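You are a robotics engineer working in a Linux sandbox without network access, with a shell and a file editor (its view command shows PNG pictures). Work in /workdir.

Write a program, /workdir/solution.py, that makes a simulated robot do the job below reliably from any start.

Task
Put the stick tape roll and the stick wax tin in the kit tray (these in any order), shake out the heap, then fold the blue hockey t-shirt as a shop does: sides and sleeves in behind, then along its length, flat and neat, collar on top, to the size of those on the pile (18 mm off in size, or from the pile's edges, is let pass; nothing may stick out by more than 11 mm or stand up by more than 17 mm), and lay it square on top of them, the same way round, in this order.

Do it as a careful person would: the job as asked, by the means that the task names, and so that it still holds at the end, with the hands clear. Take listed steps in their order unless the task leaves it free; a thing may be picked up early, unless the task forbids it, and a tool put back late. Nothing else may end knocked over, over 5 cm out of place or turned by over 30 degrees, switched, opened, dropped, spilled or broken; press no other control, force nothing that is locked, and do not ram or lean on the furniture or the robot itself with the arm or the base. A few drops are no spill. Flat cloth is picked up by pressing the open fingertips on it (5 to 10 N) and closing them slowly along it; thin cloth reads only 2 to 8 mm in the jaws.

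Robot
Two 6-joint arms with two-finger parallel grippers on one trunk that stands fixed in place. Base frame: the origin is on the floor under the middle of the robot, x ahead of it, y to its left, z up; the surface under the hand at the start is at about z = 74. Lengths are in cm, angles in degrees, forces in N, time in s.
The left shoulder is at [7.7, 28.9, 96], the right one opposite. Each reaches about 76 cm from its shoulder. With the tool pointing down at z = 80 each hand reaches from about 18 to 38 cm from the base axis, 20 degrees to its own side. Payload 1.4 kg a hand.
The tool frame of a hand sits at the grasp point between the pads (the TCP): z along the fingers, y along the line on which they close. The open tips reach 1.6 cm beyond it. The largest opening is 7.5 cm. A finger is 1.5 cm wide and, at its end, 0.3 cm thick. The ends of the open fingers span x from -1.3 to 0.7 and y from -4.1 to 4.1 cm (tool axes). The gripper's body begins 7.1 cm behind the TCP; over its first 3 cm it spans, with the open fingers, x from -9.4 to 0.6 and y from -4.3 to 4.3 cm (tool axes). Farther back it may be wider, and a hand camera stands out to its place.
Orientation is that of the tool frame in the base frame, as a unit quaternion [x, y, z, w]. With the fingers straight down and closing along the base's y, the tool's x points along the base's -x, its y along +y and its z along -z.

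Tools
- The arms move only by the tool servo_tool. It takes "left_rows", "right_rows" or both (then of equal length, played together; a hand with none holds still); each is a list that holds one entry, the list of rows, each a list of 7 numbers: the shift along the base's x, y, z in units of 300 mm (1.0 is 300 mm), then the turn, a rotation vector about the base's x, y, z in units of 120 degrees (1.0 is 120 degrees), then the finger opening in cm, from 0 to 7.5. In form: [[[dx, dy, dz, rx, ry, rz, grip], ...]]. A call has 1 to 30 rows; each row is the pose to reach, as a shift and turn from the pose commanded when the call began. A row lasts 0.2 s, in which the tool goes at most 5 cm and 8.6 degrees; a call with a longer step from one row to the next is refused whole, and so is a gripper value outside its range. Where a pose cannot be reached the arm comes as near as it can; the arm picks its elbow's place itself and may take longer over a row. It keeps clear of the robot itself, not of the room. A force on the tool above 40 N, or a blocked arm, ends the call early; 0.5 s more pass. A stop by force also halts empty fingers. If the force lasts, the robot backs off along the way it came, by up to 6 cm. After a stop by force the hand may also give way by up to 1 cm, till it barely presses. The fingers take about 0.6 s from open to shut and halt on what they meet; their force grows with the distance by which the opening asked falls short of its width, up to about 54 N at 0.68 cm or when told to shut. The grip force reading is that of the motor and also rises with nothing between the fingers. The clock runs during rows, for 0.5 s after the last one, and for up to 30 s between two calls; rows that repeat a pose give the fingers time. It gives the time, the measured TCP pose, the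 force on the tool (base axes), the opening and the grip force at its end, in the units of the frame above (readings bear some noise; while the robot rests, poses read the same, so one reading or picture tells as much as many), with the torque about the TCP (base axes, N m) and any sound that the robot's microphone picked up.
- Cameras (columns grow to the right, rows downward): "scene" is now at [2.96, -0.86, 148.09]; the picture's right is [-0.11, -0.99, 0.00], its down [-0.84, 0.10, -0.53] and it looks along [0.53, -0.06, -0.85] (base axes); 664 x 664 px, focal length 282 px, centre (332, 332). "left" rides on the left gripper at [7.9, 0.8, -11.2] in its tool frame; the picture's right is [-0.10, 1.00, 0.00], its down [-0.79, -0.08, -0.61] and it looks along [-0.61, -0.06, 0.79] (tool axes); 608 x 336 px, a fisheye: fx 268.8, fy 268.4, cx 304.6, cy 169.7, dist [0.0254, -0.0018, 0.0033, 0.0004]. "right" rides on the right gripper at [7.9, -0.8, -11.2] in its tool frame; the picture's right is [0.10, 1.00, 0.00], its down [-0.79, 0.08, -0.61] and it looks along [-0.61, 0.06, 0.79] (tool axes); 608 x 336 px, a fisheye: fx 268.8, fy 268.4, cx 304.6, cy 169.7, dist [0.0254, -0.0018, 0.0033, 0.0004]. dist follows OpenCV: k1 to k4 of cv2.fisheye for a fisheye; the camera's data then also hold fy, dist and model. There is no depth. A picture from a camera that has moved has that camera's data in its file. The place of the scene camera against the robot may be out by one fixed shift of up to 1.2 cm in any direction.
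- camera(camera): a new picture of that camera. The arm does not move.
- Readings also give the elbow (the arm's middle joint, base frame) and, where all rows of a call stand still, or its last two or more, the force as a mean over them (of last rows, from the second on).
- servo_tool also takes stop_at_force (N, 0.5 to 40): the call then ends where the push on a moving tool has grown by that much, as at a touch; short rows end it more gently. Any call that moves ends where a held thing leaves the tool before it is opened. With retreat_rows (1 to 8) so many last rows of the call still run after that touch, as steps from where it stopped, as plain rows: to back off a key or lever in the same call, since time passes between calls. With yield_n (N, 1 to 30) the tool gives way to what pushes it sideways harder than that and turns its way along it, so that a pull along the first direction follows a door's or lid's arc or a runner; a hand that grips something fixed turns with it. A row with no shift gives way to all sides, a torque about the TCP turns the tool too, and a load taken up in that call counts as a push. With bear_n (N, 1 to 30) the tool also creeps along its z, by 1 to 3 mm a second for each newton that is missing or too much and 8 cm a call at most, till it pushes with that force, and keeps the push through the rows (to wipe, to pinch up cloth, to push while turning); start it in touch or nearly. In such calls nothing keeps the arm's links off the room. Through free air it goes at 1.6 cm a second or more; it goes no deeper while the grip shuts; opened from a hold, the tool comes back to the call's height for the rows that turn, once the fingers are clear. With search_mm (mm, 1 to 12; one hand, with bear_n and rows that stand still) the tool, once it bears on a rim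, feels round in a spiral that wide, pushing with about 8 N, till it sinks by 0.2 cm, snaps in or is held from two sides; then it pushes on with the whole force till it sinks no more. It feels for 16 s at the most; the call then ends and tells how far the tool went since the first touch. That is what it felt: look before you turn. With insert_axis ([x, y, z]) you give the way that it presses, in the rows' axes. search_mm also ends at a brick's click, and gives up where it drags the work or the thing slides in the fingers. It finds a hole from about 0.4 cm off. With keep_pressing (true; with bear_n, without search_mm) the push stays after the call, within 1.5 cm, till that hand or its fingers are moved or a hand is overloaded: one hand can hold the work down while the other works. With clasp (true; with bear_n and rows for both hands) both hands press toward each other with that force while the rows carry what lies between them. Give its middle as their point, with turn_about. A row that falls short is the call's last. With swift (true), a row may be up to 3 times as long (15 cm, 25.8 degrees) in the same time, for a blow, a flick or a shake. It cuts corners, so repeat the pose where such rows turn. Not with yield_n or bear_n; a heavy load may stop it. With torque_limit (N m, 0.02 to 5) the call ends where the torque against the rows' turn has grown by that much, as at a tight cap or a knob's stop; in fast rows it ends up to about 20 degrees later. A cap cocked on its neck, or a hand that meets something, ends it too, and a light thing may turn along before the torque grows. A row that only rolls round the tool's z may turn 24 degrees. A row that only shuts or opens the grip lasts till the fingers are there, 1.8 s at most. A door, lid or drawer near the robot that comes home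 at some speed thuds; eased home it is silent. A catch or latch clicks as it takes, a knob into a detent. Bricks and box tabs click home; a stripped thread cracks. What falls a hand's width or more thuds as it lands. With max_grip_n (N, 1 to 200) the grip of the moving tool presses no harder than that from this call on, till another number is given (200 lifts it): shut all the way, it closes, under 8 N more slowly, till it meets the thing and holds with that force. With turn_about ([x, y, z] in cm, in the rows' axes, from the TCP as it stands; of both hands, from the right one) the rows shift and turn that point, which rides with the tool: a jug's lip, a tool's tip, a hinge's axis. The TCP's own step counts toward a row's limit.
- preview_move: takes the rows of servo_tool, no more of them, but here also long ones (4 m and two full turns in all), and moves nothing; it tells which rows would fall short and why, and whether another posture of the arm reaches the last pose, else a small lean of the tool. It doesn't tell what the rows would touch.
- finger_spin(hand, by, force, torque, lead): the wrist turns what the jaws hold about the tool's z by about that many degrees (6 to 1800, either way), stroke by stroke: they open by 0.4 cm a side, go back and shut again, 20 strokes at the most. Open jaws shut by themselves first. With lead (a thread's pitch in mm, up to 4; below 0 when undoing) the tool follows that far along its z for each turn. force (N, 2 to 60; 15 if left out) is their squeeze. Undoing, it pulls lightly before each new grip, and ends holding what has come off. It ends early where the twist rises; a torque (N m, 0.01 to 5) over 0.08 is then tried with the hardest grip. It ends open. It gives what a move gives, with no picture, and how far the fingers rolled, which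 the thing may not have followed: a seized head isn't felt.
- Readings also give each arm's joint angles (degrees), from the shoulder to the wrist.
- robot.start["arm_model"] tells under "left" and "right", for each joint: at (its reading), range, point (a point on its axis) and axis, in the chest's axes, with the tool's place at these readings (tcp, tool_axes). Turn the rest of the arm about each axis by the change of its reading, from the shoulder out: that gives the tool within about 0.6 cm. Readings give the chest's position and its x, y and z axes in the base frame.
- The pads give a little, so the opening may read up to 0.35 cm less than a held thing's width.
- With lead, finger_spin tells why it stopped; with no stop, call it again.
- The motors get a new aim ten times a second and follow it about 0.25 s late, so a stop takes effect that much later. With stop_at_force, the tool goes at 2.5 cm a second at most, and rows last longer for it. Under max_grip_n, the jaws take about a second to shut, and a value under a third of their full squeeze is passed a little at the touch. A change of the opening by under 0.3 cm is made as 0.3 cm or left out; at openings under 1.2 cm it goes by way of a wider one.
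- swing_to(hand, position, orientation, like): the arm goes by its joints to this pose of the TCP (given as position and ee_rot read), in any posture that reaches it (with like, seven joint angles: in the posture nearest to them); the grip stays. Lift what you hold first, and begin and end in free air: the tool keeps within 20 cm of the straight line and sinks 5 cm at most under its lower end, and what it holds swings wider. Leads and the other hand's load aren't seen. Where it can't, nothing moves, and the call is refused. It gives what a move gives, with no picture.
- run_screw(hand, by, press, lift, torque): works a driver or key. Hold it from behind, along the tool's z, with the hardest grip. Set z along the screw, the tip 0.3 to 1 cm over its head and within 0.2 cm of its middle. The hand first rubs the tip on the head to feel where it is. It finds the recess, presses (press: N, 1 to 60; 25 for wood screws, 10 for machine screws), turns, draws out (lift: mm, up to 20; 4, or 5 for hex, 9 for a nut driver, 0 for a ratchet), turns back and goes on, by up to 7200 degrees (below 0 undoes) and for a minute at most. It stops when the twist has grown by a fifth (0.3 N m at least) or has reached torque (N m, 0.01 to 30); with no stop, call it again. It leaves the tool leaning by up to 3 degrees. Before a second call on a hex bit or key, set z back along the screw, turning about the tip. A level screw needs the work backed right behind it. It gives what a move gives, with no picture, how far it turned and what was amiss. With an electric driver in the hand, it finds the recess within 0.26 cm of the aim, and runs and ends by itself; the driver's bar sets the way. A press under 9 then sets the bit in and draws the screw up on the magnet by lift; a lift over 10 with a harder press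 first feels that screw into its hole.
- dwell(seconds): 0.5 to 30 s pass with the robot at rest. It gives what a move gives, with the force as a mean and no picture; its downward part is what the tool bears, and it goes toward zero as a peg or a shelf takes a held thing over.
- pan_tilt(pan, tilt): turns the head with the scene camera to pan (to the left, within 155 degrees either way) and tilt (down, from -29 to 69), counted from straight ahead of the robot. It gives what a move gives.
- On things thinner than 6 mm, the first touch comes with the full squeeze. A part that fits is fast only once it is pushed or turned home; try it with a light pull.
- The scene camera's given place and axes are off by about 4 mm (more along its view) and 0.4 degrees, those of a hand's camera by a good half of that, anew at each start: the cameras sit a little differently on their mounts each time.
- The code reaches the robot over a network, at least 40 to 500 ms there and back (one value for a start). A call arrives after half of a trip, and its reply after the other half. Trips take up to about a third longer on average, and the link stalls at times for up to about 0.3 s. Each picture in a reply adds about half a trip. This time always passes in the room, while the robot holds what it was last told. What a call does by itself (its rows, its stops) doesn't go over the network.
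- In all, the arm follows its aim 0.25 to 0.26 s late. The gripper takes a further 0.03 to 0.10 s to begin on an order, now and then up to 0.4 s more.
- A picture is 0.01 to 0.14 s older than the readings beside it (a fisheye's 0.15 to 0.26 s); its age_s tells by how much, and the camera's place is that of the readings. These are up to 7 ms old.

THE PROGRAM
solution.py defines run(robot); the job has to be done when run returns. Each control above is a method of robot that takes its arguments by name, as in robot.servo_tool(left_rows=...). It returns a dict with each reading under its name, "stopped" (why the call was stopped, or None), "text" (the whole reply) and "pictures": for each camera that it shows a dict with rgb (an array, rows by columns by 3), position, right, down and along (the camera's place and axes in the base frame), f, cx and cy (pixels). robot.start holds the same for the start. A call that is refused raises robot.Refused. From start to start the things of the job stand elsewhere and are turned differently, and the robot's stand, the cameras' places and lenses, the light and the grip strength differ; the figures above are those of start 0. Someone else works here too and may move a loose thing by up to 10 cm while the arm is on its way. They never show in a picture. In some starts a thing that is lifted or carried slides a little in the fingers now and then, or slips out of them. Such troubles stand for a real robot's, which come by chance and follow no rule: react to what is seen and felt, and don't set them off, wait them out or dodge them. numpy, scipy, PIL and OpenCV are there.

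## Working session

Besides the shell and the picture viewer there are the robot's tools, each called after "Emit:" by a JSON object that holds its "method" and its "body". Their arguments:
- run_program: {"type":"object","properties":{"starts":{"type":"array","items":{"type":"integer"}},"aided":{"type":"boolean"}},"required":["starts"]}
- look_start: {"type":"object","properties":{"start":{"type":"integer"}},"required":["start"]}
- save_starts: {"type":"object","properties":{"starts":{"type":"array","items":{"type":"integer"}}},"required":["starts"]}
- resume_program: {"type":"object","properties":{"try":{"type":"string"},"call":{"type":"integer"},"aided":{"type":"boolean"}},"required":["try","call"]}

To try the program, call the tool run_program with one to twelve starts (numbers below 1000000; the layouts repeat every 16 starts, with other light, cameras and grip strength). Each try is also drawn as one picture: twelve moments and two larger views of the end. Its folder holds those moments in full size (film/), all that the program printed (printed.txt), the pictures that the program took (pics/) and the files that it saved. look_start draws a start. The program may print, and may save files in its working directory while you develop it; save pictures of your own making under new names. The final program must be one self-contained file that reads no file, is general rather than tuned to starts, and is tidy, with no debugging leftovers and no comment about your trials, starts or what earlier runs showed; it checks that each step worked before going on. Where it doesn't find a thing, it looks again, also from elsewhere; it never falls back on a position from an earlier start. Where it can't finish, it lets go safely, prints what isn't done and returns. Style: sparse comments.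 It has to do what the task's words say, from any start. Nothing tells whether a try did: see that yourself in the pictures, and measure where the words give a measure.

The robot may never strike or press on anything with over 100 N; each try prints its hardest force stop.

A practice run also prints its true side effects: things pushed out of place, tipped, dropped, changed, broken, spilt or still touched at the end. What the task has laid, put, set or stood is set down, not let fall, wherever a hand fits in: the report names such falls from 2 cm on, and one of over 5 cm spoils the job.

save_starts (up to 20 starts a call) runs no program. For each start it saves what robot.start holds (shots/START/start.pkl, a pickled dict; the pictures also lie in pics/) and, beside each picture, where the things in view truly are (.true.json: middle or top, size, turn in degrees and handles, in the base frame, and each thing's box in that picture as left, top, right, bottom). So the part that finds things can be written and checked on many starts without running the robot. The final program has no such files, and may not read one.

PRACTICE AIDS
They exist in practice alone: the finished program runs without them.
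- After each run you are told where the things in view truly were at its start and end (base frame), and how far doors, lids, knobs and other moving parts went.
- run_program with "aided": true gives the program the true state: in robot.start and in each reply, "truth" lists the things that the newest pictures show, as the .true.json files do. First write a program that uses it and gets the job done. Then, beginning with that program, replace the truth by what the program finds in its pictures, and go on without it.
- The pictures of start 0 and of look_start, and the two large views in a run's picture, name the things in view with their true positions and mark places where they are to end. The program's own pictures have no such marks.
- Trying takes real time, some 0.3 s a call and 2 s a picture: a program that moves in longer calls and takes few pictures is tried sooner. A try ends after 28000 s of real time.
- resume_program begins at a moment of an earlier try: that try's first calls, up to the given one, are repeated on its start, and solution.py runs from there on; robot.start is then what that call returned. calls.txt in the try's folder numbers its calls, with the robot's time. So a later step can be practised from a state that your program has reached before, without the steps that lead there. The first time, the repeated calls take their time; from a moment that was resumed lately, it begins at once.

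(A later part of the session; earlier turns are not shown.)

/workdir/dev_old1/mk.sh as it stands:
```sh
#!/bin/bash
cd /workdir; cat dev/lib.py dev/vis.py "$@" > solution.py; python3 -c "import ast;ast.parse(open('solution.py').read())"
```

```bash
cd /workdir; ls dev; wc -l dev/*.py; cat dev/mk.sh; cat dev/lib.py
```

```text
all.py
common.py
dbg.py
e1.py
e2.py
e3.py
e4.py
e5.py
e6.py
e7.py
e8.py
e9.py
fin.py
fitcol.py
fitcol2.py
fitcol3.py
fitcol4.py
fitcol5.py
fitcol6.py
fold.py
lg.sh
lib.py
matplotlib_free.py
mk.sh
mock.py
moves.py
probe.py
probe2.py
probe_old.py
show.py
t_things.py
t_vis.py
things.py
tow.py
util.py
v1.py
v2.py
vis.py
    24 dev/all.py
    84 dev/common.py
    56 dev/dbg.py
    32 dev/e1.py
     6 dev/e2.py
    30 dev/e3.py
    46 dev/e4.py
   212 dev/e5.py
   243 dev/e6.py
    23 dev/e7.py
    20 dev/e8.py
    19 dev/e9.py
    15 dev/fin.py
    30 dev/fitcol.py
    31 dev/fitcol2.py
    17 dev/fitcol3.py
    25 dev/fitcol4.py
    37 dev/fitcol5.py
    16 dev/fitcol6.py
   245 dev/fold.py
   382 dev/lib.py
     2 dev/matplotlib_free.py
   134 dev/mock.py
   144 dev/moves.py
    42 dev/probe.py
    15 dev/probe2.py
    36 dev/probe_old.py
    19 dev/show.py
    13 dev/t_things.py
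     6 dev/t_vis.py
   152 dev/things.py
    84 dev/tow.py
    18 dev/util.py
    10 dev/v1.py
     7 dev/v2.py
   327 dev/vis.py
  2602 total
#!/bin/bash
cd /workdir/dev; cat lib.py vis.py things.py moves.py fold.py tow.py dbg.py "$@" > ../solution.py; python3 -c "import ast;ast.parse(open('../solution.py').read())"
"""Stows the tape roll and the wax tin, opens out and folds the t-shirt, and lays it on the pile."""
import math
import numpy as np
import cv2
from scipy.optimize import least_squares
from scipy.spatial.transform import Rotation as Rot

SIDE = {'left': 1, 'right': -1}
OTHER = {'left': 'right', 'right': 'left'}
TABLE = 74.0
TIP = 1.6
UP = np.array([0.0, 0.0, 1.0])


class Trouble(Exception):
    """A step did not go as planned; the caller looks again."""


# ---------------------------------------------------------------- geometry

def norm(v):
    return np.linalg.norm(v, axis=-1)


def unit(v):
    v = np.asarray(v, float)
    return v / max(norm(v), 1e-9)


def rot(axis, deg):
    return Rot.from_rotvec(unit(axis) * math.radians(deg)).as_matrix()


def heading(v):
    return math.degrees(math.atan2(v[1], v[0]))


def dirv(deg):
    return np.stack([np.cos(np.radians(deg)), np.sin(np.radians(deg))], -1)


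def wrap(a, period=360.0):
    return (a + period / 2) % period - period / 2


def xyz(p, z):
    p = np.asarray(p, float)
    return np.concatenate([p[..., :2], np.broadcast_to(np.asarray(z, float), p.shape[:-1])[..., None]], -1)


def through(points, step=4.0, n=None):
    """Evenly spaced points along a polyline, without its first."""
    points = np.array(points, float)
    s = np.r_[0, np.cumsum(norm(np.diff(points, axis=0)))]
    n = n or max(1, math.ceil(s[-1] / step))
    return np.stack([np.interp(np.arange(1, n + 1) / n * s[-1], s, c) for c in points.T], 1)


def climb(score, start, spread, levels=5):
    q, step = np.array(start, float), np.array(spread, float)
    best = score(q)
    for _ in range(levels):
        for _ in range(12):
            before = best
            for move in np.concatenate([np.diag(step), -np.diag(step)]):
                value = score(q + move)
                if value > best:
                    q, best = q + move, value
            if best == before:
                break
        step /= 2
    return q, best


class Frame:
    """Axes on the table: a runs along the heading yaw, b to the left of it."""

    def __init__(self, origin, yaw):
        self.o, self.yaw, self.u, self.v = np.array(origin, float)[:2], yaw, dirv(yaw), dirv(yaw + 90)

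    def __call__(self, a, b, height=None):
        p = self.o + np.multiply.outer(a, self.u) + np.multiply.outer(b, self.v)
        return p if height is None else xyz(p, TABLE + height)

    def local(self, p):
        d = np.asarray(p)[..., :2] - self.o
        return np.stack([d @ self.u, d @ self.v], -1)


# ---------------------------------------------------------------- the arms' build

LIMITS = np.array([[-110, 110], [-88, 118], [2, 162], [-88, 88], [2, 178], [-118, 118]], float)
CAMERA = np.array([7.9, 0.0, -11.2])
GIRTH = np.array([6.0, 5.8, 4.6, 4.3, 4.5, 7.3, 4.0, 2.5, 2.0, 2.0, 9.2])


def base_of(hand):
    return np.array([6.0, 30.0 * SIDE[hand]])


def radial(hand, p):
    return heading(np.asarray(p)[:2] - base_of(hand))


def stretch_to(hand, p):
    return norm(np.asarray(p)[..., :2] - base_of(hand))


def tool(yaw, pitch=0.0):
    """Fingers down, facing yaw and closing across it; pitch leans the tips forward."""
    return rot(UP, yaw) @ rot([0, 1, 0], -pitch) @ np.diag([-1.0, 1.0, -1.0])


def yaw_of(R):
    """The heading that the tool would face if it were stood upright."""
    upright = rot(np.cross(R[:, 2], -UP), math.degrees(math.acos(np.clip(-R[2, 2], -1, 1)))) @ R
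    return heading(-upright[:2, 0])


def ik(hand, p, R):
    """Joint angles, and by how much the arm could stretch farther."""
    wrist = np.asarray(p, float) - 4.4 * R[:, 0] - 16.7 * R[:, 2]
    turn = radial(hand, wrist)
    u, n = xyz(dirv(turn), 0), xyz(dirv(turn + 90), 0)
    side = float(np.clip(R[:, 2] @ n, -1, 1))
    d = unit(R[:, 2] - side * n)
    pitch = (math.degrees(math.atan2(d @ u, d[2])) + 60) % 360 - 60
    fore = wrist - 7.35 * d - xyz(base_of(hand), 96)
    r, h = fore @ u - 2.0, fore[2]
    bend = math.acos(np.clip((r * r + h * h - 26.4 ** 2 - 25.22 ** 2) / (2 * 26.4 * 25.22), -1, 1))
    shoulder = math.degrees(math.atan2(r, h) - math.atan2(25.22 * math.sin(bend), 26.4 + 25.22 * math.cos(bend)))
    elbow = math.degrees(bend) + 13.76
    x0 = np.cross(n, d)
    roll = math.degrees(math.atan2(np.cross(x0, R[:, 0]) @ R[:, 2], x0 @ R[:, 0]))
    q = np.array([turn, shoulder, elbow, pitch - shoulder - elbow, 90 + math.degrees(math.asin(side)), roll])
    return q, 51.62 - math.hypot(r, h)


def chain(hand, q):
    """Shoulder, elbow, the two wrist joints, the TCP and the tool's axes."""
    u, n = xyz(dirv(q[0]), 0), xyz(dirv(q[0] + 90), 0)
    upper, fore, d = (math.sin(a) * u + math.cos(a) * UP for a in np.radians([q[1], q[1] + q[2] - 13.76, q[1:4].sum()]))
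    joints = np.cumsum([xyz(base_of(hand), 96) + 2 * u, 26.4 * upper, 25.22 * fore, 7.35 * d], 0)
    z = math.sin(math.radians(q[4])) * d - math.cos(math.radians(q[4])) * n
    x = rot(z, q[5]) @ np.cross(n, d)
    return joints, joints[3] + 16.7 * z + 4.4 * x, np.stack([x, np.cross(z, x), z], 1)


def skeleton(hand, p, R):
    """Centres of the balls, of radius GIRTH, that stand for the arm."""
    q = ik(hand, p, R)[0]
    shoulder, elbow, wrist, roll = chain(hand, q)[0]
    bracket = wrist - 24.5 * rot(xyz(dirv(q[0] + 90), 0), q[1] + q[2]) @ UP
    gripper = p + np.array([[-4.4, 0, -10], [-2.2, 0, -4.5], [0, 0, 0], CAMERA]) @ R.T
    return np.array([shoulder, elbow, (bracket + wrist) / 2, (bracket + 3 * wrist) / 4, wrist, roll, *gripper, bracket])


def gap_between(left, right):
    a, b = skeleton('left', *left[:2]), skeleton('right', *right[:2])
    return float((norm(a[:, None] - b) - GIRTH[:, None] - GIRTH).min())


def margin(hand, p, R):
    """Room left to the joints' ends and to the trunk, in degrees (a centimetre counts as four)."""
    q, slack = ik(hand, p, R)
    wrist, camera = np.abs(p + np.array([[-4.4, 0, -16.7], CAMERA]) @ R.T)
    trunk = min(norm(np.maximum(wrist - [16.5, 41, 99], 0)) - 7.5, norm(np.maximum(camera - [9, 36, 100], 0)) - 2.5)
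    return min(4 * slack, 4 * trunk, float(np.minimum(q - LIMITS[:, 0], LIMITS[:, 1] - q).min()))


def tip_pose(hand, tip, R, need=4.0):
    """The tool with its fingertips at tip, leaned for reach or off the trunk by as little as it takes."""
    axis, best = xyz(dirv(radial(hand, tip) - 90), 0), (-1e9, None)
    for off_trunk in range(0, 41, 5) if tip[0] < 34 else (0,):
        for lean in range(0, 80, 2) if stretch_to(hand, tip) > 33 else sorted(range(-40, 70, 2), key=abs):
            R2 = rot([0, 1, 0], off_trunk) @ rot(axis, lean) @ R
            pose = (tip - TIP * R2[:, 2], R2)
            room = margin(hand, *pose)
            if room >= need:
                return pose
            best = max(best, (room, pose), key=lambda b: b[0])
    return best[1]


def facing_within(hand, p, yaw):
    return tool(radial(hand, p) + np.clip(wrap(yaw - radial(hand, p)), -105, 105))


def leaned(hand, p, R, need=3.0):
    return tip_pose(hand, p + TIP * R[:, 2], R, need)[1]


def turn_between(Ra, Rb):
    return Rot.from_matrix(Rb @ Ra.T).as_rotvec()


def blend(a, b, t):
    return (a[0] + (b[0] - a[0]) * t, Rot.from_rotvec(turn_between(a[1], b[1]) * t).as_matrix() @ a[1],
            a[2] + (b[2] - a[2]) * t)


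def steps_needed(a, b, step=4.8, turn=8.3):
    return max(1, math.ceil(norm(b[0] - a[0]) / step), math.ceil(np.degrees(norm(turn_between(a[1], b[1]))) / turn))


def giving_way(hand, p, R, angle):
    """The pose leaned about the fingertips, with the wrist toward the hand's own side."""
    return tip_pose(hand, p + TIP * R[:, 2], rot([1, 0, 0], -SIDE[hand] * angle) @ R, 1.0) if angle > 0 else (p, R)


def kept_apart(rows):
    """Leans both tools wherever the arms would meet."""
    def leaning(i, angle):
        return {h: (*giving_way(h, *rows[h][i][:2], angle), rows[h][i][2]) for h in SIDE}

    n = len(rows['left'])
    need = np.array([next((a for a in range(0, 36, 4) if gap_between(**leaning(i, a)) > 2.2), 36) for i in range(n)])
    need = (need - 5 * np.abs(np.arange(n)[:, None] - np.arange(n))).max(1)
    fixed = [leaning(i, need[i]) for i in range(n)]
    return {h: [f[h] for f in fixed] for h in SIDE}


# ---------------------------------------------------------------- moving

class Arms:
    """Keeps the commanded poses. A row is (TCP, tool axes, opening) in the base frame."""

    def __init__(self, robot):
        self.robot, self.last = robot, robot.start
        self.cmd = {h: self.pose(h) for h in SIDE}
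        self.grip = {h: min(7.5, round(self.width(h), 1)) for h in SIDE}
        self.unsure = {h: True for h in SIDE}
        self.offset = {h: np.zeros(2) for h in SIDE}
        self.floor = {h: 0.3 for h in SIDE}
        self.white = {}
        self.edge, self.tray, self.pile = BOX[0], None, None

    def pose(self, hand):
        return np.array(self.last[hand + '_position'], float), Rot.from_quat(self.last[hand + '_ee_rot']).as_matrix()

    def pos(self, hand):
        return self.pose(hand)[0]

    def width(self, hand):
        return self.last[hand + '_width']

    def now(self, hand):
        return (*self.cmd[hand], self.grip[hand])

    def tip(self, hand):
        return self.cmd[hand][0] + TIP * self.cmd[hand][1][:, 2]

    def felt_tip(self, hand):
        p, R = self.pose(hand)
        return p + TIP * R[:, 2]

    def play(self, rows, **options):
        """Plays rows (hand -> list) and tells whether they ran to their end."""
        n = max(len(r) for r in rows.values())
        rows = {h: [self.now(h)] + r + r[-1:] * (n - len(r)) for h, r in rows.items()}
        k = 3 if options.get('swift') else 1
        fine = {h: [] for h in rows}
        for i in range(n):
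            m = max(steps_needed(r[i], r[i + 1], 4.8 * k, 8.3 * k) for r in rows.values())
            for h, r in rows.items():
                fine[h] += [blend(r[i], r[i + 1], (j + 1) / m) for j in range(m)]
        total = len(fine[h])
        for i in range(0, total, 30):
            args = {h + '_rows': [[[*((p - self.cmd[h][0]) / 30).tolist(),
                                    *(np.degrees(turn_between(self.cmd[h][1], R)) / 120).tolist(),
                                    float(np.clip(g, 0, 7.5))] for p, R, g in r[i:i + 30]]] for h, r in fine.items()}
            self.last = self.robot.servo_tool(**args, **options)
            cut = bool(self.last['stopped']) or any('out of reach' in key for key in self.last)
            if cut: log('   !', self.last['stopped'], [(k, self.last[k]) for k in self.last if 'out of reach' in k])  # DEV
            for h, r in fine.items():
                p, R, self.grip[h] = r[i:i + 30][-1]
                self.cmd[h] = (np.array(p, float), R)
                if cut:
                    self.cmd[h], self.unsure[h] = self.pose(h), True
                elif 'bear_n' in options:
                    self.cmd[h], self.unsure[h] = (self.pos(h), R), True
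                elif self.unsure[h] and i + 30 >= total and p[2] > TABLE + 6:
                    self.cmd[h], self.unsure[h] = self.pose(h), False
            if cut:
                return False
        return True

    def line(self, hand, p=None, R=None, grip=None, n=1, step=4.5, start=None):
        a = start or self.now(hand)
        b = (a[0] if p is None else np.asarray(p, float), a[1] if R is None else R, a[2] if grip is None else grip)
        n = max(n, steps_needed(a, b, step))
        return [(*blend(a, b, (i + 1) / n)[:2], b[2]) for i in range(n)]

    def move(self, hand, p=None, R=None, grip=None, n=1, **options):
        return self.play({hand: self.line(hand, p, R, grip, n)}, **options)

    def swing(self, hand, start, p, R, grip):
        """Rows that go round the arm's base, by way of its joint angles."""
        qa, qb = ik(hand, *start[:2])[0], ik(hand, p, R)[0]
        ea, eb = start[0] - chain(hand, qa)[1], p - chain(hand, qb)[1]
        way = []
        for t in np.arange(1, 60) / 60:
            _, at, axes = chain(hand, qa + (qb - qa) * t)
            at = at + ea * (1 - t) + eb * t
            way.append((xyz(at, max(at[2], min(start[0][2], p[2]))), axes, grip))
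        way.append((p, R, grip))
        rows = [start]
        for a, b in zip(way, way[1:]):
            if steps_needed(rows[-1], b) > 1:
                rows.append(a)
        return [(at, leaned(hand, at, axes, 1.0), grip) for at, axes, _ in rows[1:]] + way[-1:]

    def route(self, hand, p, R, grip=None, clear=TABLE + 11):
        """Up, across at a safe height, and down to the pose."""
        rows = [self.now(hand)]
        p0, R0, grip0 = rows[0]
        if p0[2] < clear - 1:
            rows += self.line(hand, xyz(p0, clear), leaned(hand, xyz(p0, clear), R0))
        over = xyz(p, max(p[2], clear))
        rows += self.swing(hand, rows[-1], over, leaned(hand, over, R) if p[2] < clear else R, grip0 if grip is None else grip)
        if p[2] < clear:
            rows += self.line(hand, p, R, start=rows[-1], step=3.5)
        return rows[1:]

    def together(self, ways):
        """Plays the hands' rows, holding one back for as long as it takes to keep the arms apart."""
        def delayed(rows):
            late = {h: [self.now(h)] * max(rows * SIDE[h], 0) + ways[h] for h in SIDE}
            n = max(map(len, late.values()))
            return {h: way + way[-1:] * (n - len(way)) for h, way in late.items()}

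        def worth(rows):
            return min(3.0, *map(gap_between, *delayed(rows).values())) - 0.01 * abs(rows)

        return self.play(delayed(max(range(-20, 21, 4), key=worth)) if len(ways) == 2 else ways)

    def travel(self, goals, clear=TABLE + 11):
        if not self.together({h: self.route(h, *goal, clear=clear) for h, goal in goals.items()}):
            raise Trouble('an arm did not get there')

    def aside(self, hand, angle=50):
        return xyz(base_of(hand) + 29 * dirv(angle * SIDE[hand]), 94), tool(angle * SIDE[hand])

    def park(self, *hands, angle=50):
        away = [h for h in hands or SIDE if norm(self.cmd[h][0] - self.aside(h, angle)[0]) > 3]
        if away:
            self.together({h: self.route(h, *self.aside(h, angle)) for h in away})

    def trace(self, hand, tips, R=None):
        """Rows that take the fingertips through tips while the tool turns evenly to R."""
        R0 = self.cmd[hand][1]
        R = tool(yaw_of(R0)) if R is None else R
        here, there = radial(hand, self.cmd[hand][0]), radial(hand, tips[-1])
        yaws = [here + wrap(yaw_of(R0) - here), there + wrap(yaw_of(R) - there)]
        leans = [turn_between(tool(yaw), axes) for yaw, axes in zip(yaws, (R0, R))]
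        rows = []
        for t, tip in zip(np.arange(1, len(tips) + 1) / len(tips), tips):
            lean = Rot.from_rotvec(leans[0] * (1 - t) + leans[1] * t).as_matrix()
            rows.append((*tip_pose(hand, np.asarray(tip, float), lean @ tool(yaws[0] * (1 - t) + yaws[1] * t)), self.grip[hand]))
        return rows

    def glide(self, paths, step=3.5, **options):
        """paths: hand -> (way points of the fingertips, tool axes at the end or None for upright)."""
        ways = {h: [self.tip(h), *points] for h, (points, _) in paths.items()}
        n = max(len(through(way, step)) for way in ways.values())
        rows = {h: self.trace(h, through(ways[h], n=n), R) for h, (_, R) in paths.items()}
        return self.play(kept_apart(rows) if len(rows) == 2 else rows, **options)

    def picture(self, camera):
        reply = self.robot.camera(camera=camera)
        self.truth = reply.get('truth')  # DEV
        return reply['pictures'][camera]

    def scene(self):
        view = View(self.picture('scene'), arms={h: self.pose(h) for h in SIDE}, white=self.white.get('scene'))
        self.white['scene'] = view.white
        return view

    def close_up(self, hand):
        view = View(self.picture(hand), fingers=(*self.pose(hand), self.width(hand)), white=self.white.get(hand))
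        self.white[hand] = view.white
        return view
```

```bash
cd /workdir; cat dev/vis.py
```

```text
# ---------------------------------------------------------------- seeing

RES = 0.25
BOX = (8.0, 100.0, -110.0, 60.0)
GRID = np.stack(np.broadcast_arrays(np.arange(BOX[1], BOX[0], -RES)[:, None], np.arange(BOX[3], BOX[2], -RES)[None, :]), -1)
RING = dirv(np.arange(0, 360, 15))
FINGER = ((1.7, (-1.4, 0.6), (-0.25, 0.5)), (-4.5, (-5.5, 0.7), (-0.3, 2.2)), (-7.1, (-7.0, 0.7), (-0.3, 2.2)))


def to_cell(p):
    p = np.asarray(p, float)
    return np.stack([(BOX[3] - p[..., 1]) / RES, (BOX[1] - p[..., 0]) / RES], -1)


def to_base(c):
    c = np.asarray(c, float)
    return np.stack([BOX[1] - c[..., 1] * RES, BOX[3] - c[..., 0] * RES], -1)


def sample(img, uv, border=0):
    uv = np.asarray(uv, np.float32)
    flat = uv.reshape(-1, uv.shape[-2], 2)
    out = cv2.remap(img.astype(np.float32), flat[..., 0].copy(), flat[..., 1].copy(), cv2.INTER_LINEAR, borderValue=border)
    return out.reshape(uv.shape[:-1] + img.shape[2:])


def disc(r):
    return cv2.getStructuringElement(cv2.MORPH_ELLIPSE, (2 * r + 1, 2 * r + 1))


def grown(mask, r):
    return (cv2.dilate if r > 0 else cv2.erode)(mask.astype(np.uint8), disc(abs(r))) > 0


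def closed(mask, r):
    return grown(grown(mask, r), -r)


def opened(mask, r):
    return grown(grown(mask, -r), r)


def blobs(mask):
    n, labels, stats, _ = cv2.connectedComponentsWithStats(mask.astype(np.uint8))
    return [labels == i for i in sorted(range(1, n), key=lambda i: -stats[i, 4])[:12]]


def contours(mask):
    return cv2.findContours(mask.astype(np.uint8), cv2.RETR_EXTERNAL, cv2.CHAIN_APPROX_NONE)[0]


def filled(mask):
    return cv2.drawContours(np.zeros(mask.shape, np.uint8), contours(mask), -1, 1, -1) > 0


def area(mask):
    return float(mask.sum()) * RES ** 2


def outside_by(mask):
    """Distance of each cell from the mask's outline in cm, below 0 within it."""
    far = [cv2.distanceTransform(m.astype(np.uint8), cv2.DIST_L2, 5) for m in (~mask, mask)]
    return (far[0] - far[1] + mask - 0.5) * RES


class View:
    """A picture, its colours taken relative to the table's and sorted into the things of the job."""

    def __init__(self, pic, arms=None, fingers=None, white=None):
        self.pic = pic
        img = cv2.GaussianBlur(pic['rgb'].astype(np.float32), (0, 0), 0.7)
        hidden = self.behind_fingers(*fingers) if fingers else self.behind_arms(arms or {})
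        top = sample(img * ~hidden[..., None], self.pixel(xyz(GRID[60:280:4, ::4], TABLE))).reshape(-1, 3)
        pale = top[(top.min(1) > 0.62 * top.max(1)) & (top.max(1) > 70)]
        if len(pale) > 60:
            white = np.median(pale[pale.sum(1) >= np.percentile(pale.sum(1), 40)], axis=0)
        self.white = np.full(3, 180.0) if white is None else white
        self.colour = img / self.white.astype(np.float32)
        r, g, b = np.moveaxis(self.colour, -1, 0)
        hi, lo = self.colour.max(-1), self.colour.min(-1)
        self.masks = {
            'blue': (b > 1.5 * r + 0.02) & (b > 1.27 * g),
            'teal': (g > 1.08 * r + 0.06) & (b < 1.2 * g) & (b > 0.7 * g) & ~hidden,
            'yellow': (b < 0.55 * g) & (g > 0.62 * r) & (r > 0.45),
            'red': (r > 1.7 * g + 0.03) & (r > 1.7 * b),
            'dark': (hi < 0.45) & (b < 1.35 * r + 0.02) & (r < 1.7 * g + 0.03) & ~hidden,
            'pale': (lo > 0.55) & (lo > 0.78 * hi) & ~hidden,
            'seen': ~hidden}

    def pixel(self, P):
        pic = self.pic
        x, y, z = ((np.asarray(P, float) - pic['position']) @ pic[axis] for axis in ('right', 'down', 'along'))
        scale = 1 / np.maximum(z, 1.0)
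        if pic.get('model') == 'fisheye':
            r = np.maximum(np.hypot(x, y), 1e-9)
            t = np.arctan2(r, z)
            scale = t * (1 + sum(k * t ** (2 * i + 2) for i, k in enumerate(pic['dist']))) / r
        return np.stack([pic['cx'] + pic['f'] * x * scale, pic['cy'] + pic.get('fy', pic['f']) * y * scale], -1) - 0.5

    def covered(self, corners):
        out = np.zeros(self.pic['rgb'].shape[:2], np.uint8)
        return cv2.fillConvexPoly(out, cv2.convexHull(np.round(self.pixel(corners)).astype(np.int32)), 1) > 0

    def behind_arms(self, arms):
        out = np.zeros(self.pic['rgb'].shape[:2], bool)
        for hand, pose in arms.items():
            balls = []
            for centre, r in zip(skeleton(hand, *pose), np.minimum(GIRTH, 5.0) + 1.0):
                across = unit(np.cross(centre - self.pic['position'], self.pic['down']))
                balls.append(centre + r * RING @ [across, unit(np.cross(centre - self.pic['position'], across))])
            for i, j in ((0, 1), (1, 4), (10, 4), (4, 5), (5, 6), (6, 8), (6, 9)):
                out |= self.covered(np.concatenate([balls[i], balls[j]]))
        return out

    def behind_fingers(self, p, R, opening):
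        body = [(x, y, z) for x, z in ((-9.4, -6.8), (0.8, -6.8), (0.8, -12.0)) for y in np.linspace(-5, 5, 7)]
        out = self.covered(p + np.array(body) @ R.T)
        for s in (-1, 1):
            finger = [(x, s * (opening / 2 + t), z) for z, xs, ts in FINGER for x in xs for t in ts]
            out |= self.covered(p + np.array(finger) @ R.T)
        v, u = np.indices(out.shape)
        return out | (np.hypot(u - self.pic['cx'], v - self.pic['cy']) > 1.08 * self.pic['f'])

    def plan(self, name, z=TABLE):
        """A mask seen from above, for things at the height z."""
        return sample(self.masks[name], self.pixel(xyz(GRID, z))) > 0.5

    def cloth(self, height=0.6):
        parts = blobs(opened(self.plan('blue', TABLE + height), 1))
        if not parts or area(parts[0]) < 30:
            raise Trouble('the blue t-shirt is not in view')
        return filled(parts[0])

    def fit_solid(self, inside, shape, start, spread, outside=None):
        """Moves a convex solid, shape(parameters) -> corners, till its silhouette covers the inside pixels best."""
        gain = inside.astype(np.float32) - (self.masks['pale'] & ~inside if outside is None else outside)

        def silhouette(q):
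            return cv2.convexHull(self.pixel(shape(q)).astype(np.float32))[:, 0]

        def score(q):
            hull = silhouette(q)
            lo = np.clip(np.floor(hull.min(0)).astype(int) - 1, 0, gain.shape[::-1])
            hi = np.clip(np.ceil(hull.max(0)).astype(int) + 2, 0, gain.shape[::-1])
            if min(hi - lo) < 2:
                return -1e9
            m = np.zeros((hi - lo)[::-1] * 3, np.uint8)
            cv2.fillConvexPoly(m, np.round(((hull - lo) * 3 + 1) * 16).astype(np.int32), 255, shift=4)
            m = cv2.resize(m, None, fx=1 / 3, fy=1 / 3, interpolation=cv2.INTER_AREA)
            return float((m * gain[lo[1]:hi[1], lo[0]:hi[0]]).sum()) / 255

        q, best = climb(score, start, spread)
        return q, best / max(cv2.contourArea(silhouette(q)), 1.0)


ROUND = {'tape roll': ('dark', 5.7), 'wax tin': ('teal', 5.0)}
ROUND_TOP = TABLE + 2.5
TRAY = (18.0, 13.0)
PILE = (23.4, 20.4)
PILE_TOP = 4.1


def box_corners(F, size, heights):
    return np.array([F(a * size[0] / 2, b * size[1] / 2, h) for a in (-1, 1) for b in (-1, 1) for h in heights])


def distance_to_box(F, size, p):
    d = np.abs(F.local(p)) - np.array(size) / 2
    return norm(np.maximum(d, 0)) + np.minimum(d.max(-1), 0)


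def find_round(view, name, edge, near=None):
    colour, size = ROUND[name]
    heights = (ROUND_TOP - 0.8 if colour == 'teal' else TABLE, ROUND_TOP)
    mask = view.plan(colour, ROUND_TOP - 0.6) & (GRID[..., 0] > edge + 0.5)
    if near is not None:
        mask &= norm(GRID - near) < 18

    def solid(q, extra=0.0):
        return np.concatenate([xyz(q + RING * (size / 2 + extra), z) for z in heights])

    found = []
    for m in blobs(opened(filled(closed(mask, 4)), 2)):
        if 0.3 < area(m) / (math.pi * size ** 2 / 4) < 4:
            inside = filled(closed(view.masks[colour] & view.covered(solid(GRID[m].mean(0), 3.0)), 3))
            q, cover = view.fit_solid(inside, solid, GRID[m].mean(0), (0.5, 0.5))
            around = inside[view.covered(solid(q, 2.0)) & ~view.covered(solid(q, 0.8))]
            found.append((cover - around.sum() / max(len(around), 1), tuple(q)))
    return np.array(max(found)[1]) if found and max(found)[0] > 0.45 else None


def find_tray(view, edge, near=None):
    mask = view.plan('yellow', TABLE + 2) & (GRID[..., 0] > edge)
    mask &= GRID[..., 1] < 45 if near is None else norm(GRID - near.o) < 24
    parts = [m for m in blobs(mask) if area(m) > 4]
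    if sum(map(area, parts)) < 50:
        return None
    c = np.concatenate([GRID[m] for m in parts if norm(GRID[m].mean(0) - GRID[parts[0]].mean(0)) < 16]).mean(0)
    starts = [(*c, a) for a in range(0, 180, 30)] if near is None else [(*near.o, near.yaw), (*c, near.yaw)]
    fits = [view.fit_solid(view.masks['yellow'], lambda q: box_corners(Frame(q, q[2]), TRAY, (0, 3.5)), s, (1.5, 1.5, 8))
            for s in starts]
    q = max(fits, key=lambda f: f[1])[0]
    return Frame(q, q[2])


def find_pile(view):
    """The middle of the top t-shirt, heading toward its collar: the print is widest at that end."""
    parts = blobs(opened(view.plan('red', TABLE + PILE_TOP), 2))
    if not parts or area(filled(parts[0])) < 300:
        return None
    top = filled(parts[0])
    corners = cv2.boxPoints(cv2.minAreaRect(GRID[top].astype(np.float32)))
    axes = [Frame(GRID[top].mean(0), heading(corners[1] - corners[0]) + k) for k in (0, 90, 180, 270)]
    motif = GRID[grown(top, -6) & ~view.plan('red', TABLE + PILE_TOP)]
    if len(motif) < 50:
        return None

    def widening(F):
        a, b = F.local(motif).T
        return np.corrcoef(a, np.abs(b - b.mean()))[0, 1] + a.mean() / 5

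    F = max(axes, key=widening)
    inside = filled(view.masks['red'] & view.covered(box_corners(F, (30, 30), (0, PILE_TOP))))
    q, _ = view.fit_solid(inside, lambda q: box_corners(Frame(q, q[2]), PILE, (PILE_TOP - 1.5, PILE_TOP - 0.4)),
                          (*F.o, F.yaw), (0.6, 0.6, 3))
    return Frame(q, wrap(q[2]))


def find_edge(view):
    """x of the table's front edge."""
    top = (view.plan('pale') | view.plan('blue'))[:, np.abs(GRID[0, :, 1] + 7) < 20].mean(1)
    return float(GRID[np.argmax((top < 0.3) & (GRID[:, 0, 0] < 40)), 0, 0]) + 1.0


HALF_SHIRT = np.array([(0, 18.25), (29.3, 18.2), (28, 21.8), (38.6, 27.4), (45.2, 14.8), (49.7, 5.7)])
SHIRT = np.concatenate([HALF_SHIRT, [(48.4, 0)], HALF_SHIRT[::-1] * [1, -1]])
MIDDLE = 24.8


def drawn(polygon):
    cells = np.round(to_cell(polygon) * 16).astype(np.int32)
    return cv2.fillPoly(np.zeros(GRID.shape[:2], np.uint8), [cells], 1, shift=4) > 0


def fit_shirt(mask, folded=0, near=None):
    """The frame at the middle of the hem, heading toward the collar, and the outlines' mean distance.

    folded names the side that is turned in: 1 for the left, -1 for the right."""
    field, centre = outside_by(mask), GRID[mask].mean(0)
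    rim = through([*SHIRT, SHIRT[0]], 1.0) - [MIDDLE, 0]
    rim = rim[folded * rim[:, 1] < 7]

    def score(q):
        return -np.abs(sample(field, to_cell(Frame(q, q[2])(*rim.T)), 9)).mean()

    yaws = range(-180, 180, 10) if near is None else near + np.arange(-20, 21, 5)
    q, best = climb(score, max(((*(centre + 4 * folded * dirv(a + 90)), a) for a in yaws), key=score), (1, 1, 4))
    return Frame(Frame(q, q[2])(-MIDDLE, 0), q[2]), -best


def print_area(view, mask, height=0.6):
    return area(grown(mask, -3) & ~view.plan('blue', TABLE + height) & view.plan('seen', TABLE + height))


def oblong(points, yaw):
    """The frame at the middle of the near end, the length, and the two sides' offsets at nine stations."""
    for _ in range(3):
        F = Frame(points.mean(0), yaw)
        a, b = F.local(points).T
        lo, hi = np.percentile(a, [1, 99])
        stations = lo + (hi - lo) * np.linspace(0.1, 0.9, 9)
        sides = np.array([np.percentile(b[np.argsort(np.abs(a - t))[:300]], [0, 100]) for t in stations])
        slope, mid = np.polyfit(stations, sides.mean(1), 1)
        yaw += math.degrees(math.atan(slope))
    lanes = mid + np.linspace(-0.4, 0.4, 9) * np.median(np.diff(sides))
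    lo, hi = np.median([np.percentile(a[np.argsort(np.abs(b - t))[:400]], [0, 100]) for t in lanes], 0)
    return Frame(F(lo, mid), yaw), hi - lo, sides - mid


def cloth_ends(view, starts, way, height, far):
    """How far the cloth goes from each start along the direction way; nan where its outline is not in view."""
    out = np.arange(-4, far, 0.1)
    uv = view.pixel(xyz(starts[:, None] + out[:, None] * way, TABLE + height))
    blue, seen = (sample(view.masks[name], uv) > 0.5 for name in ('blue', 'seen'))
    ends = len(out) - np.argmax(blue[:, ::-1], 1)
    return np.array([out[i] if 5 < i < len(out) - 6 and row[i - 3:i + 6].all() else np.nan for i, row in zip(ends, seen)])


def middling(values, least=2):
    values = values[~np.isnan(values)]
    return float(np.median(values)) if len(values) >= least else None


def fit_packet(view, guess, size, ground):
    """The middle of the folded t-shirt, which lies over the heights ground(points)."""
    rim = through(np.array([(1, 1), (1, -1), (-1, -1), (-1, 1), (1, 1)]) * np.array(size) / 2, 3.0)

    def solid(q):
        points = Frame(q, q[2])(*rim.T)
        return np.concatenate([xyz(points, TABLE + ground(points) + h) for h in (0.7, 1.6)])

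    inside = filled(view.masks['blue'])
    q, cover = max((view.fit_solid(inside, solid, (*guess.o, guess.yaw + d), (1.5, 1.5, 5), ~inside & view.masks['seen'])
                    for d in (-12, 0, 12)), key=lambda f: f[1])
    return Frame(q, q[2]), cover


def shift_of_outline(view, mask, at, guess, height):
    """How far the hand's camera sees the cloth's outline near at from where the mask has it, and the misfit."""
    blue = view.plan('blue', TABLE + height)
    rim = GRID[blue & ~grown(blue, -1) & grown(view.plan('seen', TABLE + height), -2) & grown(opened(~blue, 3), 2)]
    rim = rim[norm(rim - at - guess) < 13]
    if len(rim) < 20:
        return guess, 9.0
    field, weight = outside_by(mask), np.exp(-norm(rim - at - guess) ** 2 / 60)

    def misfit(q):
        moved = Frame(at, q[2])(*((rim - at - q[:2]) * (1 + q[3])).T)
        return float(np.minimum(np.abs(sample(field, to_cell(moved), 9) + RES / 2), 1.5) @ weight / weight.sum())

    def score(q):
        return -misfit(q) - 0.01 * norm(q[:2] - guess) ** 2 - 0.003 * q[2] ** 2 - 10 * q[3] ** 2

    q, _ = max((climb(score, (*(guess + d), 0, 0), (0.5, 0.5, 2, 0.03), 4) for d in (0, *RING[::4] * 1.6)), key=lambda f: f[1])
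    return q[:2], misfit(q)
```

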